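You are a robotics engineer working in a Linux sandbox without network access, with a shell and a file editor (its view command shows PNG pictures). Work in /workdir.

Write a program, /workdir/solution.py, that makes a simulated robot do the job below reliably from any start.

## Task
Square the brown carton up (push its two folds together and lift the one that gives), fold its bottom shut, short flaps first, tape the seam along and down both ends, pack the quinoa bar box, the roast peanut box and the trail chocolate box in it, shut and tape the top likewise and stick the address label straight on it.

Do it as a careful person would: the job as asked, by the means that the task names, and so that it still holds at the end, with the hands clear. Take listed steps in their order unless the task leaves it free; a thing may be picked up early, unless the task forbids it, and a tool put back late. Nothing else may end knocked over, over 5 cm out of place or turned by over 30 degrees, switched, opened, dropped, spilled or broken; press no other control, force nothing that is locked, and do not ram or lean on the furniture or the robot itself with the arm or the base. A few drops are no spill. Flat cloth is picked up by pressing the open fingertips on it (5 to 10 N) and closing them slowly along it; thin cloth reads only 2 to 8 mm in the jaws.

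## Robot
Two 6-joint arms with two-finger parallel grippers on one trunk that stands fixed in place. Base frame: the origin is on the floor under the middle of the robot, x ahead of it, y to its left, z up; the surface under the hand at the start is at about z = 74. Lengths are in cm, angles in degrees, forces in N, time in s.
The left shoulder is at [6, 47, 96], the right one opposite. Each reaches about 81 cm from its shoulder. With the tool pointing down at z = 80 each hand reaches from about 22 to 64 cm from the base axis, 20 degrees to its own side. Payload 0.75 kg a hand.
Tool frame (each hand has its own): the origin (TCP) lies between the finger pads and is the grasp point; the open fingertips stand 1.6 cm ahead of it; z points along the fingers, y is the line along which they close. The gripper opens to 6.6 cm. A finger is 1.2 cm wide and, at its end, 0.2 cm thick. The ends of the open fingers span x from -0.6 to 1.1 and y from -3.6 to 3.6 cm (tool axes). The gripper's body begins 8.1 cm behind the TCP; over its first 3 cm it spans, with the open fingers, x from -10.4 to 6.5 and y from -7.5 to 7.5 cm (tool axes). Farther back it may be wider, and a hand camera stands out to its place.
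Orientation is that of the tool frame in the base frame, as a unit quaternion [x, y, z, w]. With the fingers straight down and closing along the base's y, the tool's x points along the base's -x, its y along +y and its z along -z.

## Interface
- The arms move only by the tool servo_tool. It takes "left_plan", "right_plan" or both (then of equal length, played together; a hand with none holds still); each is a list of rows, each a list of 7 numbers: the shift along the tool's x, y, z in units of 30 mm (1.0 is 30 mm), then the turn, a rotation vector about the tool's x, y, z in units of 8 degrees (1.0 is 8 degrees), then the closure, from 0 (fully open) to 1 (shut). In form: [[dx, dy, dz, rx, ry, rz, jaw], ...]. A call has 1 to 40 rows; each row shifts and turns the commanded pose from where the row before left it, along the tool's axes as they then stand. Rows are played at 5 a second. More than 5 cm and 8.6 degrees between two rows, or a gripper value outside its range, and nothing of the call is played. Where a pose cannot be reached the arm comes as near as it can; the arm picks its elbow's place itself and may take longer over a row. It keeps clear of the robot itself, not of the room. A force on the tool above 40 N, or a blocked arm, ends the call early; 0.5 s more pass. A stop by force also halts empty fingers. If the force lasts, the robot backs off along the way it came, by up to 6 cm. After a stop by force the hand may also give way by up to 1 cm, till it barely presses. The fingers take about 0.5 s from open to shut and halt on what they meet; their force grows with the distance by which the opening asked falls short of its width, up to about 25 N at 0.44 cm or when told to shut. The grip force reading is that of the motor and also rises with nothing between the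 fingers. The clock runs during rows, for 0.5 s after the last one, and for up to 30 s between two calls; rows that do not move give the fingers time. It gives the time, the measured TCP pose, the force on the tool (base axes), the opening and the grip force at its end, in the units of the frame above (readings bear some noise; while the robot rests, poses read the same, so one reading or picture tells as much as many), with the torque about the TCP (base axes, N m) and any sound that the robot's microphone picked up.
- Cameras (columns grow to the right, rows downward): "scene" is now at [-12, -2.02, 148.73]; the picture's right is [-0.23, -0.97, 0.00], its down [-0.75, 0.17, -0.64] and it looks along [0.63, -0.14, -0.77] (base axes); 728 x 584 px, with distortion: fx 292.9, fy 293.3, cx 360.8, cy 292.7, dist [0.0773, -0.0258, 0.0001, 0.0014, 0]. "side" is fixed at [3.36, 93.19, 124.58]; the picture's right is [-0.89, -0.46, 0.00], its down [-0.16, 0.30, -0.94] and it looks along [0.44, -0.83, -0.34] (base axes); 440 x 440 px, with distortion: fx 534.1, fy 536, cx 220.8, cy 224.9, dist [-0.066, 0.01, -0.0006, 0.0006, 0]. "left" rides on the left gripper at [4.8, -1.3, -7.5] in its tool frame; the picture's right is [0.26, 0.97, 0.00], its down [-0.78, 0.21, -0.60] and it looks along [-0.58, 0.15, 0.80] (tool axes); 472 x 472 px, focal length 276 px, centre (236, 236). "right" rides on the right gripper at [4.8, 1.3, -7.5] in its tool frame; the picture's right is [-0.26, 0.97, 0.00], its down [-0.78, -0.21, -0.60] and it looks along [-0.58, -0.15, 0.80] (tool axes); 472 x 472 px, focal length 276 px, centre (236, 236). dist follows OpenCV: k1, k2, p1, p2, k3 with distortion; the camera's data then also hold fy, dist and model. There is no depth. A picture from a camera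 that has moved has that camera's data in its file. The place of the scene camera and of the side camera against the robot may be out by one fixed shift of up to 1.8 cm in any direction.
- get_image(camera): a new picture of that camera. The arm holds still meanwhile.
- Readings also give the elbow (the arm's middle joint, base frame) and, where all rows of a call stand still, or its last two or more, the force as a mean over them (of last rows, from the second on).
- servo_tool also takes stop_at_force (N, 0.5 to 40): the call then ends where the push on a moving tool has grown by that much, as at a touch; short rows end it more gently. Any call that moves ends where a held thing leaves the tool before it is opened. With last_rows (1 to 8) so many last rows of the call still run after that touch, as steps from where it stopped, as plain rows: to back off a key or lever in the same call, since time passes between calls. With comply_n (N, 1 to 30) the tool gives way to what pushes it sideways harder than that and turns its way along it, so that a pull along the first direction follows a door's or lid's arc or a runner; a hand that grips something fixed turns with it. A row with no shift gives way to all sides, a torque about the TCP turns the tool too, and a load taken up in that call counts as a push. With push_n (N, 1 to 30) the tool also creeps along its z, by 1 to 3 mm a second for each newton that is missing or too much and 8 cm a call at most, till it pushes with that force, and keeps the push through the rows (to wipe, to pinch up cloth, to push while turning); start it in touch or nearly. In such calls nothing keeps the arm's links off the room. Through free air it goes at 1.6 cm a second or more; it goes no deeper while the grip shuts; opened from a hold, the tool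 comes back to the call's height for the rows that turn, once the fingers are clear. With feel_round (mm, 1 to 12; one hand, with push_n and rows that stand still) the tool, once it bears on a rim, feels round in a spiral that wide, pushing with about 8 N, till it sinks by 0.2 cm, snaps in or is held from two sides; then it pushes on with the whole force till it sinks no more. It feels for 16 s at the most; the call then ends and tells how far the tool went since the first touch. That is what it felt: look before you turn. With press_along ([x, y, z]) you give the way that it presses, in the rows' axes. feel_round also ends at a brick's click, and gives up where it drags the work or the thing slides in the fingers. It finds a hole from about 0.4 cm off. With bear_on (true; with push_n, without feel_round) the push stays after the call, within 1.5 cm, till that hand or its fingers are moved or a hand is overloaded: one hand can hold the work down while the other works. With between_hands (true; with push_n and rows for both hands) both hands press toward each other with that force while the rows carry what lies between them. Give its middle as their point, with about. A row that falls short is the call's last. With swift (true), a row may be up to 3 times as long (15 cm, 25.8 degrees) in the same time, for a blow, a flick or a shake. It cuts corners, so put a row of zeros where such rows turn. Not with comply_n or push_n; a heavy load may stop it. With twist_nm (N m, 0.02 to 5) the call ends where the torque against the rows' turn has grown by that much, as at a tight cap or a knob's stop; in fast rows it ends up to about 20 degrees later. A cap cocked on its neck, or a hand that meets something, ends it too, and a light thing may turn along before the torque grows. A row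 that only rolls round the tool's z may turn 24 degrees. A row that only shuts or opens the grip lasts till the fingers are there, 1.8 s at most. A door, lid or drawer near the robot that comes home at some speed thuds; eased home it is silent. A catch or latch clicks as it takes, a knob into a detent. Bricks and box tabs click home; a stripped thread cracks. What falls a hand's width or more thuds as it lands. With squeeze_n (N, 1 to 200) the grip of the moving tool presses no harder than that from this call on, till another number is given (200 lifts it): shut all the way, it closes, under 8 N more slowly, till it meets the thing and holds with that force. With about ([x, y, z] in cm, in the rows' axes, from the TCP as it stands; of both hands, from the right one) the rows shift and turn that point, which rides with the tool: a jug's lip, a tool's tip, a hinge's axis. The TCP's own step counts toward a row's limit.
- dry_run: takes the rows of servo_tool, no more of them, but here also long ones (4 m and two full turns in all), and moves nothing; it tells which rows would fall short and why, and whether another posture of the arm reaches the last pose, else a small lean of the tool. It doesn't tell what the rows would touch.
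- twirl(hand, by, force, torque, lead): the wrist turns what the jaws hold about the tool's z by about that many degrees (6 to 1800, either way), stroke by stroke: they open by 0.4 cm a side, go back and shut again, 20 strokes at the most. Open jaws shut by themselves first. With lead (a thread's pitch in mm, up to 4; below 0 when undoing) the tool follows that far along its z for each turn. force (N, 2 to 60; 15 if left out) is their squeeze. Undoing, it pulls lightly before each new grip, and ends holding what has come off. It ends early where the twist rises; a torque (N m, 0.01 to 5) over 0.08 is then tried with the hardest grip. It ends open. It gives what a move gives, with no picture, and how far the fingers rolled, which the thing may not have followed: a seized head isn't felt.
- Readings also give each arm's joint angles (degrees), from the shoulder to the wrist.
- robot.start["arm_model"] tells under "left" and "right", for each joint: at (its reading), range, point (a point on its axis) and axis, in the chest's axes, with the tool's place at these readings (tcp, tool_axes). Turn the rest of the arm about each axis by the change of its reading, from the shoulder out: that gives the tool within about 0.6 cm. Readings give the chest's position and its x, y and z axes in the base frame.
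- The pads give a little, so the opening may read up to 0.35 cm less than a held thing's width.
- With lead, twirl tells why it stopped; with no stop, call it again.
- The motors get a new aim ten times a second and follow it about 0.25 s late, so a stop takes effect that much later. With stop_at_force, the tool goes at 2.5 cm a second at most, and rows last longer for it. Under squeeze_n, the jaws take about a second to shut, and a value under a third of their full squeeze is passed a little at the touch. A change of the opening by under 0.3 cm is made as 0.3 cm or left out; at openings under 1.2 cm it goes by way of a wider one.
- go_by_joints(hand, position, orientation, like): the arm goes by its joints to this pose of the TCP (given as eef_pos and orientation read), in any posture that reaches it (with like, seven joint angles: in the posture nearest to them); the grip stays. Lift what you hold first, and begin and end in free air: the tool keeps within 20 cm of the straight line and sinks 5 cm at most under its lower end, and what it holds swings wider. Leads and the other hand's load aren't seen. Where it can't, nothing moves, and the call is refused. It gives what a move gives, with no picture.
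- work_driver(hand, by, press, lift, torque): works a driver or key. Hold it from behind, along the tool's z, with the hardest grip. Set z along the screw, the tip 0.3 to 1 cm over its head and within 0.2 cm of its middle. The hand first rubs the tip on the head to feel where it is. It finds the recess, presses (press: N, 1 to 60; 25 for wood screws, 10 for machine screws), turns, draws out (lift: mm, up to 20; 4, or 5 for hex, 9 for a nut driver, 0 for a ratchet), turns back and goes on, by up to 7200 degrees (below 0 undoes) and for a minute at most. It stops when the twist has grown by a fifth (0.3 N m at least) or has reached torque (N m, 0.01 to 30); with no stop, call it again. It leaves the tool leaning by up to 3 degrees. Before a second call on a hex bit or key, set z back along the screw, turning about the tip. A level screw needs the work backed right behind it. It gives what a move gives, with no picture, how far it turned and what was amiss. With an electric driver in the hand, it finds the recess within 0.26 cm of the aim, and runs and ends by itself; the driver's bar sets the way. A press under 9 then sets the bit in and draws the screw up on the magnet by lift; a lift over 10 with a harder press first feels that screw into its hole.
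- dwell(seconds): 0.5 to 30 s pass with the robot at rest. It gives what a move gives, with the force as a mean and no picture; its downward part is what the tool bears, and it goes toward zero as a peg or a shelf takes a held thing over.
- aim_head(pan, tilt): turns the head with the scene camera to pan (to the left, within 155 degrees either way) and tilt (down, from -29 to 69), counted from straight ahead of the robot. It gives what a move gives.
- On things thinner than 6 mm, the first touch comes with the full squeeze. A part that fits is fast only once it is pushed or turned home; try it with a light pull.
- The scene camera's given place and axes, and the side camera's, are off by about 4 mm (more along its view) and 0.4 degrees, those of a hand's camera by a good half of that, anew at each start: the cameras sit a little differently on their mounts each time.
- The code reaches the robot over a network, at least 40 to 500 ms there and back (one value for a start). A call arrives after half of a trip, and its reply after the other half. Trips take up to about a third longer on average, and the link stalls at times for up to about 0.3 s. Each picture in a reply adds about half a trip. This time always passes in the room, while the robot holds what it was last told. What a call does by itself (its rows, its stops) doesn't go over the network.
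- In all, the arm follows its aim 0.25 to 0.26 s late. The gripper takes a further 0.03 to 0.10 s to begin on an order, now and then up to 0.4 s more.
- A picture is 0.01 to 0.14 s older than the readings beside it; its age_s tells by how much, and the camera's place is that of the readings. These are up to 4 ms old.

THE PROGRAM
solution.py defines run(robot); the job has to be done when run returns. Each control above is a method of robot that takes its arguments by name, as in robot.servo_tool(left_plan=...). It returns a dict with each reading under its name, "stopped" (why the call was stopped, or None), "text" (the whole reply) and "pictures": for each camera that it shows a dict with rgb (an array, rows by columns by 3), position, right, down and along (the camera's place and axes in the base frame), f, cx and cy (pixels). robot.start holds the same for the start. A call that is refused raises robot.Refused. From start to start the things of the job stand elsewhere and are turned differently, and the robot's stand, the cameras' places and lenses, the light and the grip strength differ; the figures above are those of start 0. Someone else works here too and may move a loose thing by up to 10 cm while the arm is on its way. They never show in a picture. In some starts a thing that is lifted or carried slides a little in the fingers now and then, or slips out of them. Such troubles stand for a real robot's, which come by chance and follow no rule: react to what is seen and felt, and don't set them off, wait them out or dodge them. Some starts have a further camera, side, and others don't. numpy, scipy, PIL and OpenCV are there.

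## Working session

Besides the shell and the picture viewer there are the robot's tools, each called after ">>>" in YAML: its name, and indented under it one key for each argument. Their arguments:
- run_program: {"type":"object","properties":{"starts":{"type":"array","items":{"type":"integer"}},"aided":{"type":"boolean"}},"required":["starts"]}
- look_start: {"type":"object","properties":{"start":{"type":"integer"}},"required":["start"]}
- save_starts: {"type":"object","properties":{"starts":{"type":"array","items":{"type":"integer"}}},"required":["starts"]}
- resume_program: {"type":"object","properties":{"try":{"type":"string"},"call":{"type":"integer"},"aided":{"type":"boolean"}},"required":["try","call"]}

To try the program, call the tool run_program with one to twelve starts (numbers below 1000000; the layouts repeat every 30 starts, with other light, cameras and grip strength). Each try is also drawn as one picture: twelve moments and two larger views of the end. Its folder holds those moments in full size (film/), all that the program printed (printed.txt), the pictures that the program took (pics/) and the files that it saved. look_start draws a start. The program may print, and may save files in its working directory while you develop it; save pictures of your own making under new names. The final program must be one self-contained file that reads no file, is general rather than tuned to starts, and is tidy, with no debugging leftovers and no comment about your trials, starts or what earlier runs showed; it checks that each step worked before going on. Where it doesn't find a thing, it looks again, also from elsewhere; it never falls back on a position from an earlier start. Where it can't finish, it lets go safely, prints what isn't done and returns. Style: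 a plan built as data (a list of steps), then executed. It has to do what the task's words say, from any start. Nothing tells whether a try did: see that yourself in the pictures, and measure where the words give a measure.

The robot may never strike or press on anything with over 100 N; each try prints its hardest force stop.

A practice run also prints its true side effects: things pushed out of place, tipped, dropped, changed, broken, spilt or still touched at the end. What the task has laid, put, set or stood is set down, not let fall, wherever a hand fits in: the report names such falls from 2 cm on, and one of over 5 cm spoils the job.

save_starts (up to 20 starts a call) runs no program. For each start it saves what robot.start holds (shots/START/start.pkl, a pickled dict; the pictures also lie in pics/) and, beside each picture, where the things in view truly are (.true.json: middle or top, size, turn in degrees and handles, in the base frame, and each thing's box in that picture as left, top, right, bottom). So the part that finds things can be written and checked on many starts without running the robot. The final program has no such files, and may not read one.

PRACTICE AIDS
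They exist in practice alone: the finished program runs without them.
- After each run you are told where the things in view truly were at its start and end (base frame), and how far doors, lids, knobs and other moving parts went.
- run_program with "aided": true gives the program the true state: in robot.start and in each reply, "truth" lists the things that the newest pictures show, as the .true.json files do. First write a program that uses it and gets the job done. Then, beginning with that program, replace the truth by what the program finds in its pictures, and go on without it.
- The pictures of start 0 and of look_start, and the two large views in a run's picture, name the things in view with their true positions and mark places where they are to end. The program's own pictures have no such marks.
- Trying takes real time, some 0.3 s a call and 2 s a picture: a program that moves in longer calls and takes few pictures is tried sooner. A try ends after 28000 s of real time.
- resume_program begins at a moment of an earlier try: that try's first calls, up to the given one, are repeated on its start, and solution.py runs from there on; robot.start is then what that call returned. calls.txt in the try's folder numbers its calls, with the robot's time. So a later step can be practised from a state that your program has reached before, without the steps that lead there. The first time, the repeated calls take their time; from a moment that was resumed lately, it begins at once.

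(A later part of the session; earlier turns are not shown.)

```bash
cd /workdir && sed -n 1,420p src/50_job.py
```

```text
# ---------------------------------------------------------------- the job

SURVEY = np.array([[0, -20, 152, 80, 38, -42], [18, -42, 152, -4, 26, 60], [58, -36, 162, -90, 30, 38],
                   [78, -4, 134, -62, 64, 96], [64, 0, 98, -20, 72, 70], [54, -16, 104, 4, 60, 72],
                   [50, -2, 106, 12, 56, 34], [50, 22, 60, -40, 74, -18]], float)
DOWN = frame(-Z, y=Y)
LYING = np.column_stack([-Y, Z, -X])
AJAR = 12       # least angle of the carton's walls at which a fingertip gets under the fold
SQUARED = 72    # least angle of its walls once it has been squared up
PITCH = 21      # by how much the hand leans back as it packs
LEEWAY = 2.0    # how far beside the lying carton the fingertips come down
END = LONG / 2 + CARD
TAPE_SPOTS = np.array([(-END, -2.8), (-END, -1), *[(along, 0.4) for along in range(-10, 11, 2)], (END, -1), (END, -2.8)])

# Where the carton stands for each kind of work: how far in from the table's edge, and its y, for a near and for a far table.
SPOTS = {"folding": ((12, 12), (-13, -8.5)), "taping": ((9.5, 9.5), (-14.5, -12)),
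         "rolling": ((11, 11), (-9, -8)), "packing": ((7.5, 6.5), (-1.5, 2.5))}

# A way to bear on the carton: its merit, the pose in the carton's axes and how far the fingers point down at each station.
Bearing = namedtuple("Bearing", "merit grip dips")


class Job:
    def __init__(self, robot):
        self.robot, self.body = robot, Body(robot)
        self.left, self.right = self.body.arms
        self.head = np.zeros(6)     # error of the scene camera
        self.corner = None          # near left corner of the table
        self.things = {}            # Blocks of what stands on the table, by name
        self.carton = None          # the carton as last seen
        self.hoped = []             # where it may have been taken since
        self.flaps = np.zeros(8)    # the angles at which its flaps should rest
        self.home = None            # where the tape gun belongs
        self.gun_hold = None        # the gun's axes in the hand
        self.fresh_tape = False     # whether tape has been laid and not yet checked
        self.put_back = {}          # for each hand that carries something, how to set it down again
        self.attempt = 0

    # ------------------------------------------------------------ looking

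    def look(self, arm=None):
        name = "scene" if arm is None else arm.side
        view = View(self.robot.get_image(camera=name)["pictures"][name], arm)
        return view.correct(self.head) if arm is None else view.correct(arm.mount, arm.zero)

    def seek(self, name, fit):
        """Find a thing with the scene camera; failing that, look again, and then from above with each hand."""
        for arm in (None, None, *self.body.arms):
            if arm is not None:
                self.body.go(arm, *self.route(arm, Pose(MIRROR[arm.side] @ vec(30, -26, 110), DOWN, OPEN)))
            found = fit(self.look(arm))
            if arm is not None:
                self.withdraw(arm)
            if found is not None:
                return found
        raise Trouble(f"the {name} was not found")

    def on_table(self, view):
        return within(view, Block(self.corner + vec(21, -55, 2), 0, vec(42, 110, 4)))

    def find_box(self, name):
        """Look for one box; the others are noted where they show."""
        def fit(view):
            region = self.on_table(view) & ~within(view, self.things["gun"])
            boxes = {other: fit_box(view, other, region) for other in BOXES if other == name or other in self.things}
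            self.things.update({other: box for other, box in boxes.items() if box is not None})
            return boxes[name]

        return self.seek(name, fit)

    def find_gun(self):
        """Find the tape gun; also tells which side it has up."""
        def fit(view):
            fits = ((fit_gun(view, self.on_table(view), side), side) for side in (1, -1))
            return next((found for found in fits if found[0]), None)

        self.things["gun"], side = self.seek("tape gun", fit)
        return self.things["gun"], side

    def label_in(self, view):
        return fit_label(view, within(view, Block(self.corner + vec(26, -30, FEEDER[2]), 0, vec(30, 36, 0))))

    def find_label(self):
        label = self.seek("address label", self.label_in)
        self.things["label"], self.things["feeder"] = label, feeder_of(label)
        return label

    def find_carton(self):
        guesses = [guess._replace(wall=wall, flaps=self.flaps) for guess in [self.carton] + self.hoped
                   for wall in ((2, 14, 24, 40, 60, 78, 90) if guess.lying and guess.wall < SQUARED else (guess.wall,))]

        def fit(view):
            fits = []
            for radius, spin, enough in ((12, 24, 0.42), (24, 72, 0.34)):
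                fits.append(fit_carton(view, guesses, radius, range(-spin, spin + 1, 4), self.corner[0]))
                found, seen = max(fits, key=lambda fit: fit[1])
                if seen > (enough if view.arm is None else 0.48):
                    return found
            expected = min(np.linalg.norm(found.middle - guess.middle) for guess in guesses) < 3
            return found if expected and seen > 0.23 and view.arm is None else None

        self.carton, self.hoped, self.body.stirred = self.seek("carton", fit), [], False
        self.things["carton"] = self.carton._replace(flaps=self.flaps).block()
        return self.carton

    def find_flat(self, beyond=0.0):
        """Find the lying carton; gives a spot at or beyond its left fold, the direction to the other fold and the angle of its walls."""
        carton = self.find_carton()
        along, half = carton.axes[:, 0], (LONG + WIDE * cos(carton.wall)) / 2
        return at_height(carton.middle - along * (half + beyond), TABLE), yaw_of(along), carton.wall

    def find_seam(self):
        """Find the upright carton, unless it has just been seen."""
        if not (self.find_carton() if self.body.stirred else self.carton).upper.any():
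            raise Trouble("the carton is not upright")
        return self.carton.seam

    def glance(self, view, radius=2):
        """Follow a slight shift of the shut carton while the hands are over it; tells whether it is still there."""
        shut = self.carton._replace(flaps=np.where(self.carton.upper, 90, self.flaps))
        found, seen = fit_carton(view, [shut], radius, range(-2 * radius, 2 * radius + 1, 4), self.corner[0])
        if seen > 0.3:
            self.carton = found
        return seen > 0.3

    def take_stock(self):
        self.corner = find_corner(self.look())
        gun, _ = self.find_gun()
        self.home = gun._replace(yaw=gun.yaw + np.clip(16 - self.gun_skew(gun), 0, 23))
        self.carton = Carton(self.corner + vec(17, -62, 0), LYING, 2)
        self.find_carton()
        self.find_label()
        for name in BOXES:
            self.find_box(name)

    # ------------------------------------------------------------ moving about

    def retreat(self):
        """After a trouble: ease off, come clear, set down what is still held and withdraw."""
        body = self.body
        body.relax()
        body.move({arm: [arm.pose] for arm in body.arms}, free=False)
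        self.put_back = {arm: chore for arm, chore in self.put_back.items() if arm.opening > 1}
        for arm in body.arms:
            if arm not in self.put_back:
                arm.lever, gap = Z * TIP, max(arm.gap, 2.0)
                clear = [shifted(backed(arm.pose, back), Z * back / 6, gap) for back in (3, 6)]
                body.go(arm, Pose(gap=gap), Pose(), *[pose for pose in clear if reach(arm.side, [pose]) > 0], free=False)
                self.withdraw(arm)
        for chore in list(self.put_back.values()):
            chore()

    def withdraw(self, *arms):
        """Lift the hands and take them out of the scene camera's way."""
        arms = arms or self.body.arms
        rests = {arm: Pose(MIRROR[arm.side] @ vec(30, -44 if arm is self.left else -62, 104), DOWN, OPEN) for arm in arms}
        arms = [arm for arm in arms if np.linalg.norm(arm.pose.p - rests[arm].p) > 3]
        if arms:
            self.body.move({arm: self.route(arm, rests[arm]) for arm in arms})

    def route(self, arm, pose, over=None):
        """Waypoints to a pose by way of a safe height."""
        over = self.ceiling() if over is None else over
        stops = [arm.pose, self.raised(arm, arm.pose, over), self.raised(arm, pose, over), pose]
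        return [point for a, b in zip(stops, stops[1:]) for point in arm.leg(a, b)]

    def ceiling(self):
        return max([TABLE + 8] + [block.corners()[:, 2].max() for block in self.things.values()]) + 3

    @staticmethod
    def raised(arm, pose, over):
        """The pose lifted till the hand is above a height; drawn in or tipped down if that is out of reach."""
        inward = unit(at_height(MIRROR[arm.side] @ SHOULDER - pose.p, 0))
        pivot = unit(np.cross(Z, pose.axes[:, 2]) + 1e-6)
        for tilt, pull in sorted(np.ndindex(5, 13), key=lambda change: 4 * change[0] + change[1]):
            high = Pose(pose.p + inward * pull, turn(pivot, 10 * tilt) @ pose.axes, pose.gap)
            high = shifted(high, Z * max(0.0, over - hand_points(high)[:, 2].min()))
            if reach(arm.side, [high]) > min(reach(arm.side, [pose]) - 1, 0):
                return high
        return pose

    def others(self, *names):
        return [block for name, block in self.things.items() if name not in names]

    def calibrate(self):
        self.robot.aim_head(pan=-12, tilt=47)
        self.withdraw()
        views = [self.look()]
        for k in range(len(SURVEY)):
            self.body.fly({arm: Pose(*forward(arm.side, SURVEY[(k + lead) % len(SURVEY)]), OPEN)
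                           for arm, lead in ((self.left, 4), (self.right, 0))})
            views += [self.look(arm) for arm in self.body.arms]
        errors, agreeing, _ = solve_errors(views)
        if agreeing < 300:
            raise Trouble("the cameras do not agree")
        for arm, row in zip(self.body.arms, errors):
            arm.mount, arm.zero = row[:6], row[6:]
        self.head = errors[2, :6]
        self.withdraw()

    # ------------------------------------------------------------ the small boxes

    def grip_for(self, name, pitches=(0, 12, -12, 24, -24)):
        """The most upright pose in which the left hand can take a box across its width, or None."""
        box = self.things[name]
        for pitch in pitches:
            for yaw in (wrap(box.yaw + 45, 180) - 45, wrap(box.yaw + 45, 180) + 135):
                grip = Pose(at_height(box.middle, box.middle[2] + box.size[2] / 2),
                            frame(heading(yaw, 90 - pitch), y=heading(yaw + 90)), OPEN)
                poses = [grip, backed(grip, 3), backed(grip, 6)]
                if reach("left", poses) > 3 and clearance(poses, self.others(name)) > 0.7:
                    return grip
        return None

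    def slide_box(self, name, goal):
        """Draw a box over the table with two fingertips on its top."""
        box, options = self.things[name], []
        whole = at_height(goal - box.middle, 0)
        top = at_height(box.middle, TABLE + box.size[2]) - unit(whole) * 0.5
        ways, leans = np.outer((1, 0.6, 0.3), whole), (0, 15, -15, 30, -30, 42, -42)
        for arm, way, yaw, lean in product(self.body.arms, ways, (box.yaw + 90, box.yaw - 90), leans):
            pose = tip_pose(top, frame(heading(yaw, 90 - lean), y=heading(yaw + 90)), 4.0)
            poses = [pose, backed(pose, 4), backed(pose, 8), shifted(pose, way), shifted(pose, way + 4 * Z)]
            room = min(clearance(poses, self.others(name) + [TABLETOP]), 2) * 8 + min(reach(arm.side, poses) - 3, 0) * 20
            options.append((room - abs(lean) / 10 - 2 * np.linalg.norm(whole - way), arm, way, pose))
        _, arm, way, pose = max(options, key=lambda option: option[0])
        self.body.go(arm, *self.route(arm, backed(pose, 8)), backed(pose, 2))
        self.body.go(arm, shifted(pose, -0.45 * Z), step=0.6)
        self.body.go(arm, shifted(pose, way * (1 + 0.6 / np.linalg.norm(way)) - 0.45 * Z), step=1.0, free=False)
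        self.body.go(arm, shifted(arm.pose, Z), backed(arm.pose, 5), step=1.5, free=False)
        self.withdraw(arm)

    def take_box(self, name, *pitches):
        """Grip a box with the left hand and lift it a little."""
        arm = self.left
        for _ in range(6):
            self.find_box(name)
            grip = self.grip_for(name, *pitches)
            if grip is None:
                self.slide_box(name, self.open_spot(name, *pitches))
                continue
            self.body.go(arm, *self.route(arm, backed(grip, 6)))
            view, box = self.look(arm), self.things[name]
            self.things[name] = box = fit_box(view, name, within(view, box._replace(size=box.size + vec(4, 4, 0)))) or box
            grip = self.grip_for(name, *pitches) or grip
            if np.linalg.norm((grip.p - box.middle)[:2]) < 1.5:
                self.body.go(arm, backed(grip, 6), backed(grip, 3.5), grip, step=1.0)
                self.body.go(arm, Pose(gap=0.0), squeeze_n=12)
                if abs(arm.opening - box.size[1]) < 0.6:
                    self.put_back[arm] = partial(self.set_down, grip)
                    self.body.go(arm, backed(grip, 4, 0.0), step=1.2, free=False)
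                    return grip
                self.body.go(arm, Pose(gap=OPEN), Pose(), backed(grip, 6), free=False)
            self.withdraw(arm)
        raise Trouble(f"the {name} could not be picked up")

    def set_down(self, pose):
        """Stand the box in the left hand on the table."""
        arm = self.left
        self.body.go(arm, *self.route(arm, shifted(pose, 2 * Z, 0.0), self.ceiling() + 2))
        self.body.go(arm, pose._replace(gap=0.0), step=0.6)
        self.put_back.pop(arm, None)
        self.body.go(arm, Pose(gap=OPEN), free=False)
        self.body.go(arm, backed(pose, 5, OPEN))
        self.withdraw(arm)

    def open_spot(self, name, *pitches):
        """The nearest free place to which a box can be slid so that the left hand can take it."""
        box = self.things[name]
        ways = [far * heading(yaw) for far in (4, 6, 8, 11, 14, 18) for yaw in (135, 160, 110, 180, 90, 60, 0, -135)]

        def handy(spot):
            self.things[name] = box._replace(middle=spot)
            grip, self.things[name] = self.grip_for(name, *pitches), box
            return grip is not None

        for shortfalls, way in product(((0, 1.5), (0.7,)), ways):
            spot, swept = box.middle + way, np.linspace(box.corners(), box.corners() + way, 6)[1:].reshape(-1, 3)
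            safe = spot[0] > self.corner[0] + 4 and spot[1] < self.corner[1] - 3.5 and min(b.distance(swept).min() for b in self.others(name)) > 0.3
            if safe and all(handy(spot - short * unit(way)) for short in shortfalls):
                return spot
        raise Trouble(f"the {name} is out of reach")

    def set_aside(self, name, ahead, inset):
        """Clear the work area: put a box by the table's left edge."""
        grip, arm, box = self.take_box(name), self.left, self.things[name]
        spin = turn(Z, wrap(-90 - yaw_of(np.cross(grip.axes[:, 1], Z))))
        middle = at_height(self.corner + vec(ahead, -inset, 0), box.middle[2])
        self.set_down(Pose(middle + spin @ (grip.p - box.middle), spin @ grip.axes))
        if np.linalg.norm(self.find_box(name).middle - middle) > 5:
            raise Trouble(f"the {name} is still in the way")

    def pack(self, name, across, floor, facing, lean):
        """Set a box down in the carton, so far right of the seam and above the table.  The hand leans so that its body fits in."""
        body, arm = self.body, self.left
        rim, yaw = self.find_seam()
        if self.attempt and self.is_packed(name):
            return
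        place, tilt = at_height(rim + heading(yaw + 90) * across, TABLE + floor), turn(heading(yaw), lean)
        over = Pose(rim + heading(yaw + 90) + 4 * Z, frame(heading(yaw + facing, 90 - PITCH), y=heading(yaw + facing + 90)), 0.0)
        if reach("left", [over, Pose(place + 10 * Z, tilt @ over.axes)]) < 2:
            raise Trouble("the carton stands too far from the left hand")
        self.take_box(name, (PITCH,))
        _, width, height = self.things[name].size
        down = Pose(place + tilt @ Z * height + Z * abs(sin(lean)) * width / 2, tilt @ over.axes, 0.0)
        body.go(arm, *self.route(arm, over, self.ceiling() + 1))
        body.go(arm, shifted(down, 5 * Z), step=1.2)
        body.go(arm, shifted(down, 0.2 * Z), step=0.6, free=False)
        del self.things[name], self.put_back[arm]
        body.go(arm, Pose(gap=width + 0.6), Pose(), free=False)
        body.go(arm, backed(down, 1.5, arm.gap), shifted(down, 5 * Z, arm.gap), over._replace(gap=arm.gap), step=1.2, free=False)
        if not self.is_packed(name):
            raise Trouble(f"the {name} is not in the carton")

    def is_packed(self, name):
        """Look into the carton from above with the left hand."""
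        arm, (rim, yaw) = self.left, self.carton.seam
        over = Pose(rim + 5 * Z + 1.3 * heading(yaw + 90), frame(heading(yaw + 90, 78), y=heading(yaw + 180)), arm.gap)
        if np.linalg.norm(arm.pose.p - over.p) > 5:
            self.body.go(arm, *self.route(arm, over))
        view = self.look(arm)
        self.withdraw(arm)
        contents = Block(at_height(rim, TABLE + 4), yaw, vec(LONG, WIDE, 8))
        packed = cover(view, np.cumsum(tinted(view.rgb, BOXES[name][1]), 1), contents.corners()) > 8
        if packed:
            self.things.pop(name, None)
        return packed

    # ------------------------------------------------------------ squaring the carton

    def flat_spot(self):
        return vec(self.corner[0] + 8, min(self.corner[1] - 32, -2), TABLE)

    def draw_flat(self):
        """Slide the flat carton to where both hands reach its folds."""
        body, goal = self.body, self.flat_spot()

        def press(arm, fold, yaw, up=0.0, push=np.zeros(3)):
            axes, gap = (frame(heading(-82, 45), x=-Z), 0.0) if arm is self.left else (frame(-Z, y=-heading(yaw)), OPEN)
            return tip_pose(fold + heading(yaw) * spots[arm] + Z * (1.2 + up), axes, gap, push)

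        for _ in range(5):
            fold, yaw, angle = self.find_flat()
            if angle > AJAR or np.linalg.norm(fold - goal) < 2.5 and abs(yaw + 90) < 6:
                return
            spots = {self.left: 2, self.right: 29}
            if reach("left", [press(self.left, fold, yaw, up) for up in (0, 5)]) < 2 or clearance([press(self.left, fold, yaw)], self.others("carton")) < 1:
                spots = {self.right: 19}
            beside = min(fold[1] + max((DEEP / 2 + FLAP) * cos(yaw), -3) - 0.5, goal[1])       # so that the far corner passes the label feeder
            stages = [(fold + (vec(goal[0], beside, TABLE) - fold) * t, yaw - (yaw + 90) * t) for t in (0.3, 0.7, 1)] + [(goal, -90)] * 2
            self.hoped = [Carton(goal - Y * (LONG + WIDE) / 2, LYING, 2)]
            body.move({arm: self.route(arm, press(arm, fold, yaw, 2)) for arm in spots})
            body.move({arm: [press(arm, fold, yaw), press(arm, fold, yaw, 0, -6 * Z)] for arm in spots}, step=0.6)
            body.insist({arm: [press(arm, *stage, 0, -6 * Z) for stage in stages] for arm in spots}, normal=Z, step=1.5, swing=3)
            body.relax()
            body.move({arm: [press(arm, goal, -90), press(arm, goal, -90, 5)] for arm in spots}, step=1.5, free=False)
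            self.withdraw()
        raise Trouble("the flat carton could not be moved into place")

    def meet_folds(self, stop, lift, along):
        """Bring the hands down beside the two folds; the right one slides the carton up to the left one."""
        beside = {self.left: shifted(stop, -0.1 * along), self.right: shifted(lift, 2 * LEEWAY * along)}
        self.body.move({arm: self.route(arm, shifted(pose, 2 * Z)) for arm, pose in beside.items()})
        self.body.move({arm: [beside[arm], beside[arm]._replace(push=pose.push * Z), pose._replace(push=pose.push * Z), pose]
                        for arm, pose in zip(beside, (stop, lift))}, step=0.55)

    def open_flat(self):
        """Push the folds together and lift the right one.  Sliding on the table sets each fingertip's edge on its crease."""
        body, left, right = self.body, self.left, self.right
        fold, yaw, angle = self.find_flat(LEEWAY)
        along = heading(yaw)
        if angle > AJAR:
            return

        def stop(force):
            return tip_pose(fold - 0.1 * along + 0.2 * Z, frame(heading(yaw, 45), y=-Z), 0.0, force * along - 4 * Z)

        def lift(angle, force, down=0.0):
            return tip_pose(fold + along * (LONG + 0.3 + WIDE * cos(angle)) + Z * WIDE * sin(angle),
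                            frame(heading(yaw + 180, 45), x=-Z), OPEN, -along * force - Z * down)

        def play(*stages):
            body.move({left: [stop(force) for _, force in stages], right: [lift(*stage) for stage in stages]}, step=0.7, free=False)

        self.meet_folds(stop(8), lift(max(angle, 2), 9, 3), along)
        play((10, 9), (16, 16), (24, 20))
        play((32, 12), (40, 8), (58, 6))
        body.wait(6)
        play((45, 4), (30, 0))
        body.move({left: [shifted(stop(0), Z - 3 * along)], right: [shifted(lift(25, 0), 3 * along)]}, step=1.0, free=False)
        self.withdraw()

    def square_up(self):
        """Raise the right fold well past square and hold it there, so that the tube stays square."""
        body, left, right = self.body, self.left, self.right
        fold, yaw, start = self.find_flat(LEEWAY)
        along = heading(yaw)
        if start < AJAR:
            raise Trouble("the carton has not opened")

        def stop(force):
            return tip_pose(fold - 0.3 * along + 0.55 * Z, frame(heading(yaw, 45), x=-Z), OPEN, force * (along - 0.6 * Z))

        def lift(angle, force=0.0, down=0.0):
            """One finger's pad bears on the fold and the other fingertip on the upper wall."""
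            axes, slope = frame(heading(yaw + 180, 74), y=-along), max(angle, 74)
            corner = fold + along * (LONG + CARD * sin(angle) + WIDE * cos(angle)) + Z * (2 * CARD + WIDE * sin(angle))
            pad = corner - OPEN * cos(74) * (Z + along * cos(slope) / sin(slope))
            return tip_pose(pad + axes[:, 1] * OPEN / 2, axes, OPEN, -along * force - Z * down)

        self.meet_folds(stop(4), shifted(lift(start), 0.3 * Z), along)
        rise = [(angle, 5, max(angle - 55, 0) / 4) for angle in range(int(start) + 8, 81, 8)] + [(86, 3, 16)]
        body.move({left: [stop(4)], right: [lift(*stage) for stage in rise]}, step=1.0, free=False)
        body.wait(4)
        body.go(left, shifted(stop(0), Z - 5 * along), shifted(stop(0), 12 * Z - 16 * along), free=False)
        body.go(right, *[lift(*stage) for stage in ((95, 3, 16), (105, 2, 12), (115, 1, 9), (125, 0, 7), (135, 0, 6))], step=1.0, free=False)
        body.wait(10)
        body.go(right, *[lift(angle, 0, max(angle - 100, 0) / 6) for angle in range(125, 84, -10)], backed(lift(85), 4), step=1.0, free=False)
        self.things["carton"] = Block(fold + along * 11 + Z * 7.7, yaw, vec(22.7, 25, 15.4))
```

```bash
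cd /workdir && sed -n 420,844p src/50_job.py
```

```text
        self.things["carton"] = Block(fold + along * 11 + Z * 7.7, yaw, vec(22.7, 25, 15.4))
        self.withdraw()
        if self.find_carton().wall < SQUARED:
            raise Trouble("the carton does not stay square")

    # ------------------------------------------------------------ carrying the carton

    def bearings(self, arm, stations, face, spot):
        """The ways in which a hand can bear on a wall at every station."""
        blocks, options = self.others("carton") + [TABLETOP, TRUNK], []
        for phase, tilt, flip in product(range(0, 360, 15), (12, 18, 24, 36), (1, -1)):
            across = turn(face, phase) @ Z
            axes = frame(across * sin(tilt) - face * cos(tilt), x=flip * across)
            grip = tip_pose(spot + face * (WIDE / 2 + CARD + 0.6 * sin(tilt)), axes, 0.0)
            held = [place.holds(grip) for place in stations]
            poses = [backed(held[0], 3), *held, backed(held[-1], 3)]
            joints = np.array([inverse(arm.side, *pose[:2]) for pose in poses])
            room, travel = min((joints - LOWEST).min(), (HIGHEST - joints).min(), 12), abs(np.diff(joints, axis=0)).max()
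            if room > 0 and travel < 45:
                merit = room + np.interp(clearance(poses, blocks), [-3, 1.5, 2.5], [-60, 9, 15]) - travel / 4 - tilt / 6
                options.append(Bearing(merit, grip, [-pose.axes[2, 2] for pose in held]))
        if not options:
            raise Trouble(f"the {arm.side} hand cannot follow the carton")
        return options

    def carry(self, stations, spot):
        """Hold the carton between the hands by its long walls and take it through stations."""
        side, squeeze = Y * np.sign(stations[0].axes[1, 1]), 9
        faces = {self.left: side, self.right: -side}

        def merit(pair):
            """Fingers that point down slide up the wall, so those of one hand must always be about level."""
            dip = np.min([bearing.dips for bearing in pair], 0).max()
            return sum(bearing.merit for bearing in pair) - np.interp(dip, [0.1, 0.21, 0.5], [0, 1, 40])

        pair = max(product(*(self.bearings(arm, stations, face, spot) for arm, face in faces.items())), key=merit)

        def at(place, force=0.0, off=0.0):
            return {arm: place.holds(shifted(bearing.grip, face * off)._replace(push=-face * force))
                    for (arm, face), bearing in zip(faces.items(), pair)}

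        def play(*stages, **options):
            self.body.move({arm: [stage[arm] for stage in stages] for arm in faces}, **options)

        self.hoped = stations[-1:]
        self.body.move({arm: self.route(arm, pose) for arm, pose in at(stations[0], off=3).items()})
        play(at(stations[0]), at(stations[0], squeeze), step=0.7)
        for k in range(1, len(stations), 2):
            play(*[at(place, squeeze) for place in stations[k:k + 2]], step=1.2, swing=4, free=False)
            if np.linalg.norm(self.left.tip - self.right.tip) < WIDE - 0.3:
                raise Trouble("the carton has slipped from the hands")
        play(at(stations[-1]), at(stations[-1], off=3), step=0.8, free=False)
        self.check_turned(stations[-1])

    def check_turned(self, goal):
        self.things["carton"] = goal.block()
        self.withdraw()
        if self.find_carton().axes[2] @ goal.axes[2] < 0.7:
            raise Trouble("the carton has not turned")

    def stand_up(self):
        """Take the lying tube by its upper bottom flap and turn it so that its bottom is up."""
        body, arm, carton = self.body, self.right, self.find_carton()
        if not carton.lying:
            return
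        stations = [Carton(place.middle - 4 * Y * sin(18 * k), turn(Z, np.interp(k, [3, 9], [0, -96])) @ place.axes, place.wall)
                    for k, place in enumerate(carton.way_to(self.spot("packing"), turn(Z, -90)))]
        grip = Pose(heading(carton.wall) * WIDE / 2 + vec(0, CARD / 2, DEEP / 2 + FLAP - 2.2), frame(-Z, x=X) @ turn(Y, -18), 0.0)
        first, *poses = [place.holds(grip) for place in stations[:1] + stations[3:]]
        first = first._replace(axes=turn(carton.axes[:, 0], -18) @ first.axes)      # pitched, so that the hand clears the trunk
        body.go(arm, *self.route(arm, backed(first, 5, OPEN)))
        body.go(arm, first._replace(gap=OPEN), step=1.0)
        body.go(arm, Pose(gap=0.0), squeeze_n=20)
        self.hoped = stations[-1:]
        body.go(arm, *poses, step=1.0, swing=3, free=False)
        body.go(arm, Pose(gap=OPEN), free=False)
        body.go(arm, backed(poses[-1], 5, OPEN))
        self.check_turned(stations[-1])

    def turn_over(self):
        """Roll the carton onto an end wall and from there onto its taped bottom."""
        carton = self.find_carton()
        near = -np.sign(carton.axes[1, 1])
        upright = turn(Z, -8) @ np.diag([-near, -near, 1.0])
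        if carton.axes[2, 2] > 0.7:
            self.carry(carton.way_to(self.spot("rolling"), turn(heading(82), 90) @ upright), near * 6 * X + 0.8 * Z)
        if self.carton.axes[2, 2] > -0.7:
            self.carry(self.carton.way_to(self.spot("packing"), turn(heading(82), 180) @ upright), -3.8 * Z)

    def spot(self, work):
        ahead, y = (np.interp(self.corner[0], [27, 32.5], pair) for pair in SPOTS[work])
        return vec(self.corner[0] + ahead, min(y, self.corner[1] - 25.8), 0)

    # ------------------------------------------------------------ flaps

    def upper_flaps(self, short):
        """The numbers of two upper flaps, left and right."""
        carton = self.carton
        leftward = np.array([-Y, Y, X, -X]) @ carton.axes.T @ heading(carton.seam[1] - (0 if short else 90))
        return carton.upper.argmax() + np.array([leftward.argmax(), leftward.argmin()])

    def check_flaps(self, short, angles, slack):
        """See that the flaps on the left and on the right have not stopped short of given angles."""
        numbers = self.upper_flaps(short)
        travel, self.flaps[numbers] = angles - self.flaps[numbers], angles
        seen = self.find_carton().flaps[numbers]
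        short_by = (angles - seen) * np.sign(travel)
        sprung = (slack < np.minimum(short_by, abs(travel))) & (short_by < abs(travel) + 12)
        if sprung.any() and self.attempt < 2:
            self.flaps[numbers] = np.where(sprung, seen, angles)
            raise Trouble("a flap has sprung back")

    def swing(self, spot, seam, slack):
        """Take the carton by a long flap and set it on a spot with its seam in a given direction."""
        body, arm, (rim, yaw) = self.body, self.right, self.find_seam()
        spot, (left, right) = at_height(self.spot(spot), rim[2]), self.flaps[self.upper_flaps(False)]
        side, angle, gap = ("right", right, OPEN) if right < 25 else ("left", left, 3.0)

        def miss(rim, yaw):
            return max(np.linalg.norm(rim - spot), abs(yaw - seam) / 2.4)

        def way(flip, skew):
            return [flap_pinch(side, rim + (spot - rim) * t, yaw + (seam - yaw) * t, angle, flip, 0, skew) for t in np.linspace(0, 1, 7)]

        def room(style):
            return min(reach("right", [backed(pose, back) for pose in way(*style) for back in (0, 5)]), 6) - abs(style[1]) / 10

        if miss(rim, yaw) < slack - self.attempt / 2 or self.carton.flaps[self.upper_flaps(False)].min() > 70:
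            return
        poses = way(*max(product((1, -1), range(-30, 31, 10)), key=room))
        body.go(arm, *self.route(arm, backed(poses[0], 5, gap)))
        body.go(arm, poses[0]._replace(gap=gap), step=1.2)
        body.go(arm, Pose(gap=0.0), squeeze_n=14)
        self.hoped = [self.carton._replace(middle=spot, axes=turn(Z, seam - yaw) @ self.carton.axes)]
        body.go(arm, *[shifted(pose, 0.8 * Z) for pose in poses], poses[-1], step=1.2, swing=4, free=False)
        body.go(arm, Pose(gap=gap), free=False)
        body.go(arm, backed(poses[-1], 5, gap))
        self.withdraw(arm)
        if miss(*self.find_seam()) > slack:
            raise Trouble("the carton did not come along")

    def bend(self, left, right):
        """Pinch each long flap, hold it at a first angle till it sets and let go at a second."""
        body, (rim, yaw) = self.body, self.find_seam()
        angles = {arm: (now, *then) for arm, now, then in zip(body.arms, self.flaps[self.upper_flaps(False)], (left, right))}

        def pinch(arm, stage, style, gap=0.0, back=0.0):
            return backed(flap_pinch(arm.side, rim, yaw, np.interp(stage, [0, 1, 2], angles[arm]), *style), back, gap)

        def room(arm, style):
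            return reach(arm.side, [pinch(arm, stage, style, back=4.5 * (stage in (0, 2))) for stage in np.linspace(0, 2, 25)])

        def play(stages, gap=0.0, back=0.0, **options):
            body.move({arm: [pinch(arm, stage, styles[arm], gap, back) for stage in stages] for arm in body.arms}, **options)

        staggers = [{arm: max(((1, along), (-1, along)), key=lambda style: room(arm, style)) for arm, along in zip(body.arms, stagger)}
                    for stagger in ((7, -1), (-1, 7))]
        styles = max(staggers, key=lambda option: min(room(arm, option[arm]) for arm in body.arms))
        body.move({arm: self.route(arm, pinch(arm, 0, styles[arm], OPEN, 4.5)) for arm in body.arms})
        play([0], OPEN, step=1.2)
        play([0], squeeze_n=200)
        play(np.linspace(0, 1, 9), step=0.8, swing=3, free=False)
        body.wait(10)
        play(np.linspace(1, 2, 4), step=0.8, swing=3, free=False)
        play([2], OPEN, free=False)
        play([2], OPEN, 4.5, step=1.5)
        self.withdraw()
        self.check_flaps(False, (left[1], right[1]), 20)

    def face_flaps(self, short, astride=None):
        """Bring the hands beside two opposite flaps; gives a function that turns {arm: stages of flap_press} into paths."""
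        rim, yaw = self.find_seam()
        presses = {arm: flap_press(arm.side, rim, yaw, short, arm is astride) for arm in self.body.arms}
        self.body.move({arm: self.route(arm, press(0, 0, 3)) for arm, press in presses.items()})
        return lambda stages: {arm: [presses[arm](*stage) for stage in way] for arm, way in stages.items()}

    def break_crease(self, paths, folding, backing, stance):
        """Fold one flap level against the other hand; stance gives that hand's stage for a share of the thrust."""
        for angle in range(10, 91, 10):
            folding.strain[0] *= np.interp(angle, [50, 70], [1, 0])      # the soft waist would shoot ahead as the flap gives
            self.body.insist(paths({folding: [(angle,)], backing: [stance(max(cos(angle), 0))]}), step=0.8, swing=4)
            if folding.lag @ unit(folding.goal.push) > 2.2 or np.linalg.norm(backing.lag) > 2.5:
                raise Trouble("a flap is stuck")
        self.body.relax()

    def fold_pair(self, short):
        """Fold one flap against the other hand, brace the carton while that hand folds the other, and hold both till they set."""
        body, hold = self.body, 1.0 if short else 1.8
        first, second = body.arms if self.attempt == 3 else body.arms[::-1]
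        paths = self.face_flaps(short, first)
        body.move(paths({first: [(0, 0, 2), (0, 0, 2), (0, 0)], second: [(0, 0, 2), (0, 0, 2, 3), (0, 0, 0, 3)]}), step=0.8)
        self.break_crease(paths, first, second, lambda share: (0, share, 0, 3))
        self.flaps[self.upper_flaps(short)[body.arms.index(first)]] = 53
        body.move(paths({first: [(90, hold)], second: [(0, 0, 1.5, 3), (0, 0, 1.5), (0, 0)]}), step=0.8, free=False)
        self.break_crease(paths, second, first, lambda share: (90, hold, 0, None, share))
        body.move(paths({arm: [(90, (1 + hold) / 2)] for arm in body.arms}), free=False)
        body.wait(12)
        body.move(paths({arm: [(90, 0), (75, 0), (60, 0), (50, 0, 0.5), (50, 0, 2.5)] for arm in body.arms}), step=0.8, free=False)
        self.withdraw()
        self.check_flaps(short, (53, 53), 22 if short else 17)

    def splay(self, attempt=None):
        """Lean the long flaps outward, so that they do not pinch the short ones; if given an attempt, only then."""
        if attempt in (None, self.attempt):
            self.swing("packing", 174, 3.5)
            self.bend((-24, -10), (-24, -10))

    def set_short(self):
        """Hold both short flaps down till the fingers lie on the rim, so that they spring back to level."""
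        body, paths = self.body, self.face_flaps(True)
        body.move(paths({arm: [(30, 0, 2), (60, 0, 2), (60, 0)] for arm in body.arms}), step=1.0)
        body.insist(paths({arm: [(angle, min(1, (angle - 60) / 25)) for angle in np.linspace(60, 163 + 4 * self.attempt, 10)[1:]]
                           for arm in body.arms}), step=0.8)
        body.wait(12)
        body.relax()
        body.move(paths({arm: [(angle, 0) for angle in range(145, 94, -10)] + [(90, 0, 2)] for arm in body.arms}), step=0.8, free=False)
        self.withdraw()
        self.check_flaps(True, (88, 88), 14)

    def free_long(self):
        """If the long flaps have not given, a short one stands in their way: press those down again."""
        numbers = self.upper_flaps(False)
        if self.attempt and self.flaps[numbers].max() < 30:
            self.flaps[numbers] = 0
            self.splay()
            self.swing("folding", 91, 2.5)
            self.set_short()

    # ------------------------------------------------------------ taping

    @staticmethod
    def gun_grip(gun):
        return Pose(gun.middle + gun.axes @ GUN_GRIP, frame(heading(gun.yaw, 52), y=-gun.axes[:, 1]), OPEN)

    @staticmethod
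    def gun_skew(gun):
        """By how much the gun points to the left of the right arm; the wrist needs some to take it from behind."""
        return wrap(gun.yaw - yaw_of(gun.middle - SHOULDER))

    def lay_gun_ready(self):
        """If the hand cannot take the gun as it lies, bring it round by its handle."""
        for _ in range(4):
            (gun, side), home = self.find_gun(), self.home
            if side < 0 or abs(wrap(gun.yaw - home.yaw)) > 45 or np.linalg.norm(gun.middle - home.middle) > 15:
                self.fetch_gun(gun, side)
            elif self.gun_skew(gun) < min(13, self.gun_skew(home) - 4) or reach("right", [self.gun_grip(gun)]) < 1:
                way = [Block(gun.middle + (home.middle - gun.middle) * t, gun.yaw + wrap(home.yaw - gun.yaw) * t, GUN) for t in np.linspace(0, 1.05, 4)]
                self.lead_gun([handle_grip(place.middle + place.axes @ vec(-6, -1.8, 0.3), place.yaw, 85) for place in way])
            else:
                return
        raise Trouble("the tape gun does not lie ready to hand")

    def fetch_gun(self, gun, side):
        """Lift a fallen gun by the end of its handle till it hangs, stand it on its nose and lay it down at home, hub up."""
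        home, grip = self.home, vec(-8.5, -1.8, 0)
        handle, spot = gun.middle + gun.axes @ (grip * vec(1, side, 1)), vec(48, home.middle[1], TABLE)
        facing = home.yaw + wrap(gun.yaw + 90 * (1 - side) - home.yaw)
        laying = (0, 31, 40), (0, 24, 40), (-5, 21, 48), (-9, 17, 62), (-9, 11, 76), (-6, 3.5, 80)      # ahead, up, pitch

        def way(flip, pitch, laps):
            stations = [(handle, facing, pitch), (handle + 4 * Z, facing, pitch)]
            stations += [(spot + 31 * Z, yaw, 90) for yaw in np.linspace(facing + 360 * laps, home.yaw, 7)]
            stations += [(spot + home.axes @ vec(ahead, 0, up), home.yaw, slope) for ahead, up, slope in laying]
            return [handle_grip(*station, flip) for station in stations + [(home.middle + home.axes @ vec(-10, -1.8, 0.6), home.yaw, 80)]]

        def room(poses):
            joints = np.array([inverse("right", *pose[:2]) for pose in poses])
            return (min(reach("right", poses + [backed(poses[0], 6)]), 15) - abs(np.diff(joints, axis=0)).max() / 10
                    + 10 * min(clearance(poses[:2], self.others("gun")), 2) - 20 * poses[0].axes[2, 2])

        self.lead_gun(max((way(*style) for style in product((1, -1), range(50, 131, 10), (0, 1, -1))), key=room))

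    def lead_gun(self, poses):
        """Grip the gun's handle at the first of some poses and let go at the last."""
        body, arm = self.body, self.right
        body.go(arm, *self.route(arm, backed(poses[0], 6, OPEN)))
        body.go(arm, poses[0]._replace(gap=OPEN), step=1.0)
        body.go(arm, Pose(gap=0.0), squeeze_n=200)
        body.go(arm, *poses, step=1.0, swing=3, free=False)
        body.go(arm, Pose(gap=OPEN), Pose(), backed(poses[-1], 6, OPEN), free=False)
        self.withdraw(arm)

    def gun_lift(self, gun):
        """Joint angles with the gun just above a place, and high above it."""
        low = shifted(self.gun_grip(gun), 2.5 * Z)
        q = inverse("right", *low[:2])
        high = vec(min(low.p[0] - 5, self.corner[0] + 19), low.p[1], low.p[2] + 20)
        return q, np.r_[inverse("right", high, low.axes)[:3], q[3:]]

    def gun_approach(self, gun):
        """Joint angles with the open hand high above the gun, and just behind its handle."""
        grip = self.gun_grip(gun)
        q = inverse("right", *backed(grip, 7)[:2])
        return np.r_[inverse("right", grip.p + vec(-5, 0, 22.5), grip.axes)[:3], q[3:]], q

    def take_gun(self):
        body, arm, (gun, _) = self.body, self.right, self.find_gun()
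        body.go(arm, *arm.through(self.gun_approach(gun)[0]))
        view = self.look(arm)
        gun = fit_gun(view, within(view, gun._replace(size=gun.size + vec(20, 20, 0)))) or gun
        grip = self.gun_grip(gun)
        body.go(arm, *arm.through(self.gun_approach(gun)[1]))
        body.go(arm, grip, step=1.0)
        body.go(arm, Pose(gap=0.0), squeeze_n=200)
        if abs(arm.opening - 2.2) > 0.5:
            raise Trouble("the tape gun is not in the hand")
        self.put_back[arm] = self.put_gun
        self.gun_hold = grip.axes.T @ gun.axes @ turn(Y, 10)        # it tips till its handle meets the palm
        arm.lever = self.gun_hold @ (ROLLER - GUN_GRIP)
        body.go(arm, *arm.through(*self.gun_lift(gun)), step=1.5, free=False)

    def put_gun(self):
        body, arm, grip = self.body, self.right, self.gun_grip(self.home)
        low = self.carton.seam[0][2] + 8 - (arm.pose.p + arm.pose.axes @ arm.lever)[2]
        if low > 1:
            body.go(arm, self.raised(arm, arm.pose, hand_points(arm.pose)[:, 2].min() + low), step=1.5)
        body.go(arm, *arm.through(self.gun_lift(self.home)[1]))
        body.go(arm, *arm.through(self.gun_lift(self.home)[0]), step=2)
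        body.go(arm, grip._replace(gap=0.0), step=0.5, free=False)
        arm.lever = Z * TIP
        self.put_back.pop(arm, None)
        body.go(arm, grip._replace(gap=0.0), Pose(gap=OPEN), Pose(), backed(grip, 7), step=1.5, free=False)
        body.go(arm, *arm.through(self.gun_approach(self.home)[0]))
        self.things["gun"] = self.home
        self.withdraw(arm)

    def tape(self):
        """Tape the seam and down both ends; the left hand holds the flaps and the carton down."""
        if self.fresh_tape:
            return
        body, left, (rim, yaw) = self.body, self.left, self.find_seam()
        body.go(left, *self.route(left, straddle(rim, yaw, 6), rim[2] + 7))
        body.go(left, straddle(rim, yaw, 3.5, 4), straddle(rim, yaw, 0, 10), straddle(rim, yaw, 0, 19), step=0.7)
        if not self.glance(self.look()) or left.lag[2] < -1.5:
            raise Trouble("the flaps are not held shut")
        self.take_gun()
        run = TapeRun(self)
        run.far_half()
        body.go(left, straddle(rim, yaw), straddle(rim, yaw, 3), steady(rim, yaw, 3), steady(rim, yaw), steady(rim, yaw, 0, 19), step=1.0, free=False)
        run.near_half()
        self.flaps[self.carton.upper], self.fresh_tape = 90, True
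        body.go(left, steady(rim, yaw), steady(rim, yaw, 4), free=False)
        self.withdraw(left)
        self.put_gun()

    def check_tape(self):
        """Look at the seam and the near end, and with the right hand at the seam and the far end."""
        self.fresh_tape = False
        arm, (rim, yaw) = self.right, self.find_seam()
        way, across = heading(yaw), heading(yaw + 90)
        spots = rim + TAPE_SPOTS @ [way, Z]
        near = taped(self.look(), spots[2:], across)
        self.body.go(arm, *self.route(arm, Pose(rim - 18 * way + 3 * Z, frame(-Z + 0.25 * X + 0.13 * way, x=-way), OPEN)))
        far = taped(self.look(arm), spots[:-2], across)
        self.withdraw(arm)
        if not np.r_[far[:2], far[2:] | near[:-2], near[-2:]].all():
            raise Trouble("the tape has gaps")

    # ------------------------------------------------------------ the label

    def patch(self, across=3.1):
        """A place of the label's size on the carton's top, so far left of the seam."""
        rim, yaw = self.carton.seam
        return Block(rim + heading(yaw - 90) * across + 0.45 * Z, yaw - 180, LABEL)

    def label_skew(self):
        """The room that the left hand has to peel and lay the label, and the turn of the hand that gives the most."""
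        def room(skew):
            grips = [label_grip(where, skew, up, 3.0) for where in (self.things["label"], self.patch()) for up in (0, 4, 11)]
            poses = grips + [backed(grip, 4) for grip in grips[::3]]
            return min(reach("left", poses) / 3, clearance(poses[:3] + poses[6:7], self.others("label", "feeder")), 1.8) - abs(skew) / 100

        return max((room(skew), skew) for skew in range(-20, 75, 3))

    def nudge(self):
        """Push the shut carton a little away from the label's feeder."""
        arm, (rim, yaw) = self.left, self.carton.seam
        beside = steady(rim + 4.5 * heading(yaw - 90), yaw, -2.8)
        self.body.go(arm, *self.route(arm, beside))
        self.body.go(arm, shifted(beside, 5.3 * heading(yaw + 90)), beside, step=0.8)
        self.withdraw(arm)
        self.find_seam()

    def stick_label(self):
        """Peel the label off its feeder and lay it along the seam; the right hand holds it while the left lets go, then smooths it."""
        body, left, right = self.body, self.left, self.right
        self.find_seam()
        if self.attempt and self.is_labelled():
            return
        label = self.find_label()
        if self.label_skew()[0] < 0.6 and self.carton.middle[0] > self.corner[0] + 8:
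            self.nudge()
        _, skew = self.label_skew()
        body.go(left, *self.route(left, backed(label_grip(label, skew, 0, 3.0), 4)))
        body.go(left, label_grip(label, skew, 0, 3.0), step=0.8)
        body.go(left, Pose(gap=0.0), squeeze_n=200)
        body.go(left, *[label_grip(label, skew, up) for up in (1, 2, 3, 4, 5, 6.5, 11)], step=0.6, swing=3, free=False)
        body.go(left, *left.leg(left.pose, label_grip(self.patch(), skew, 10)), step=2)
        view = self.look()
        if self.label_in(view):
            raise Trouble("the label has stayed on its feeder")
        self.glance(view, 8)
        patch, seam = self.patch(), self.carton.seam[1]

        def press(along, force=0.0, up=0.0):
            return tip_pose(patch.middle + patch.axes[:, 0] * along + Z * (0.2 + up), frame(heading(seam, 70), x=-Z), 4.0, -Z * force)

        def dabs(*places):
            return [press(along, force, up) for along in places for force, up in ((0, 0.7), (0, 0), (8, 0), (8, 0), (0, 0))]

        body.go(left, *[label_grip(patch, skew, up) for up in (6.5, 5, 4)], step=0.6, swing=3)
        body.go(left, *[label_grip(patch, skew, up) for up in (3, 2, 1, 0.2)], step=0.4, swing=3, free=False)
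        body.go(right, *self.route(right, press(4.9, 0, 3)))
        body.go(right, *dabs(4.9, 3.5, 2.1, 0.7)[:-1], step=0.6)
        loose, out = label_grip(patch, skew, 0.5, 1.2), 3 * heading(seam)
        body.go(left, loose, Pose(), free=False)
        body.go(left, shifted(loose, out), step=0.4, free=False)
        body.go(left, shifted(backed(loose, 5), 2 * Z + out), free=False)
        body.go(right, press(0.7), press(0.7, 0, 0.7), *dabs(-0.7, -2.1, -3.5, -4.9), press(-4.9, 0, 3), step=0.6, free=False)
        self.withdraw()
        if not self.is_labelled():
            raise Trouble("the label is not on the carton")

    def is_labelled(self):
        return paler(self.look(), self.patch(), self.patch(-4.5))
```

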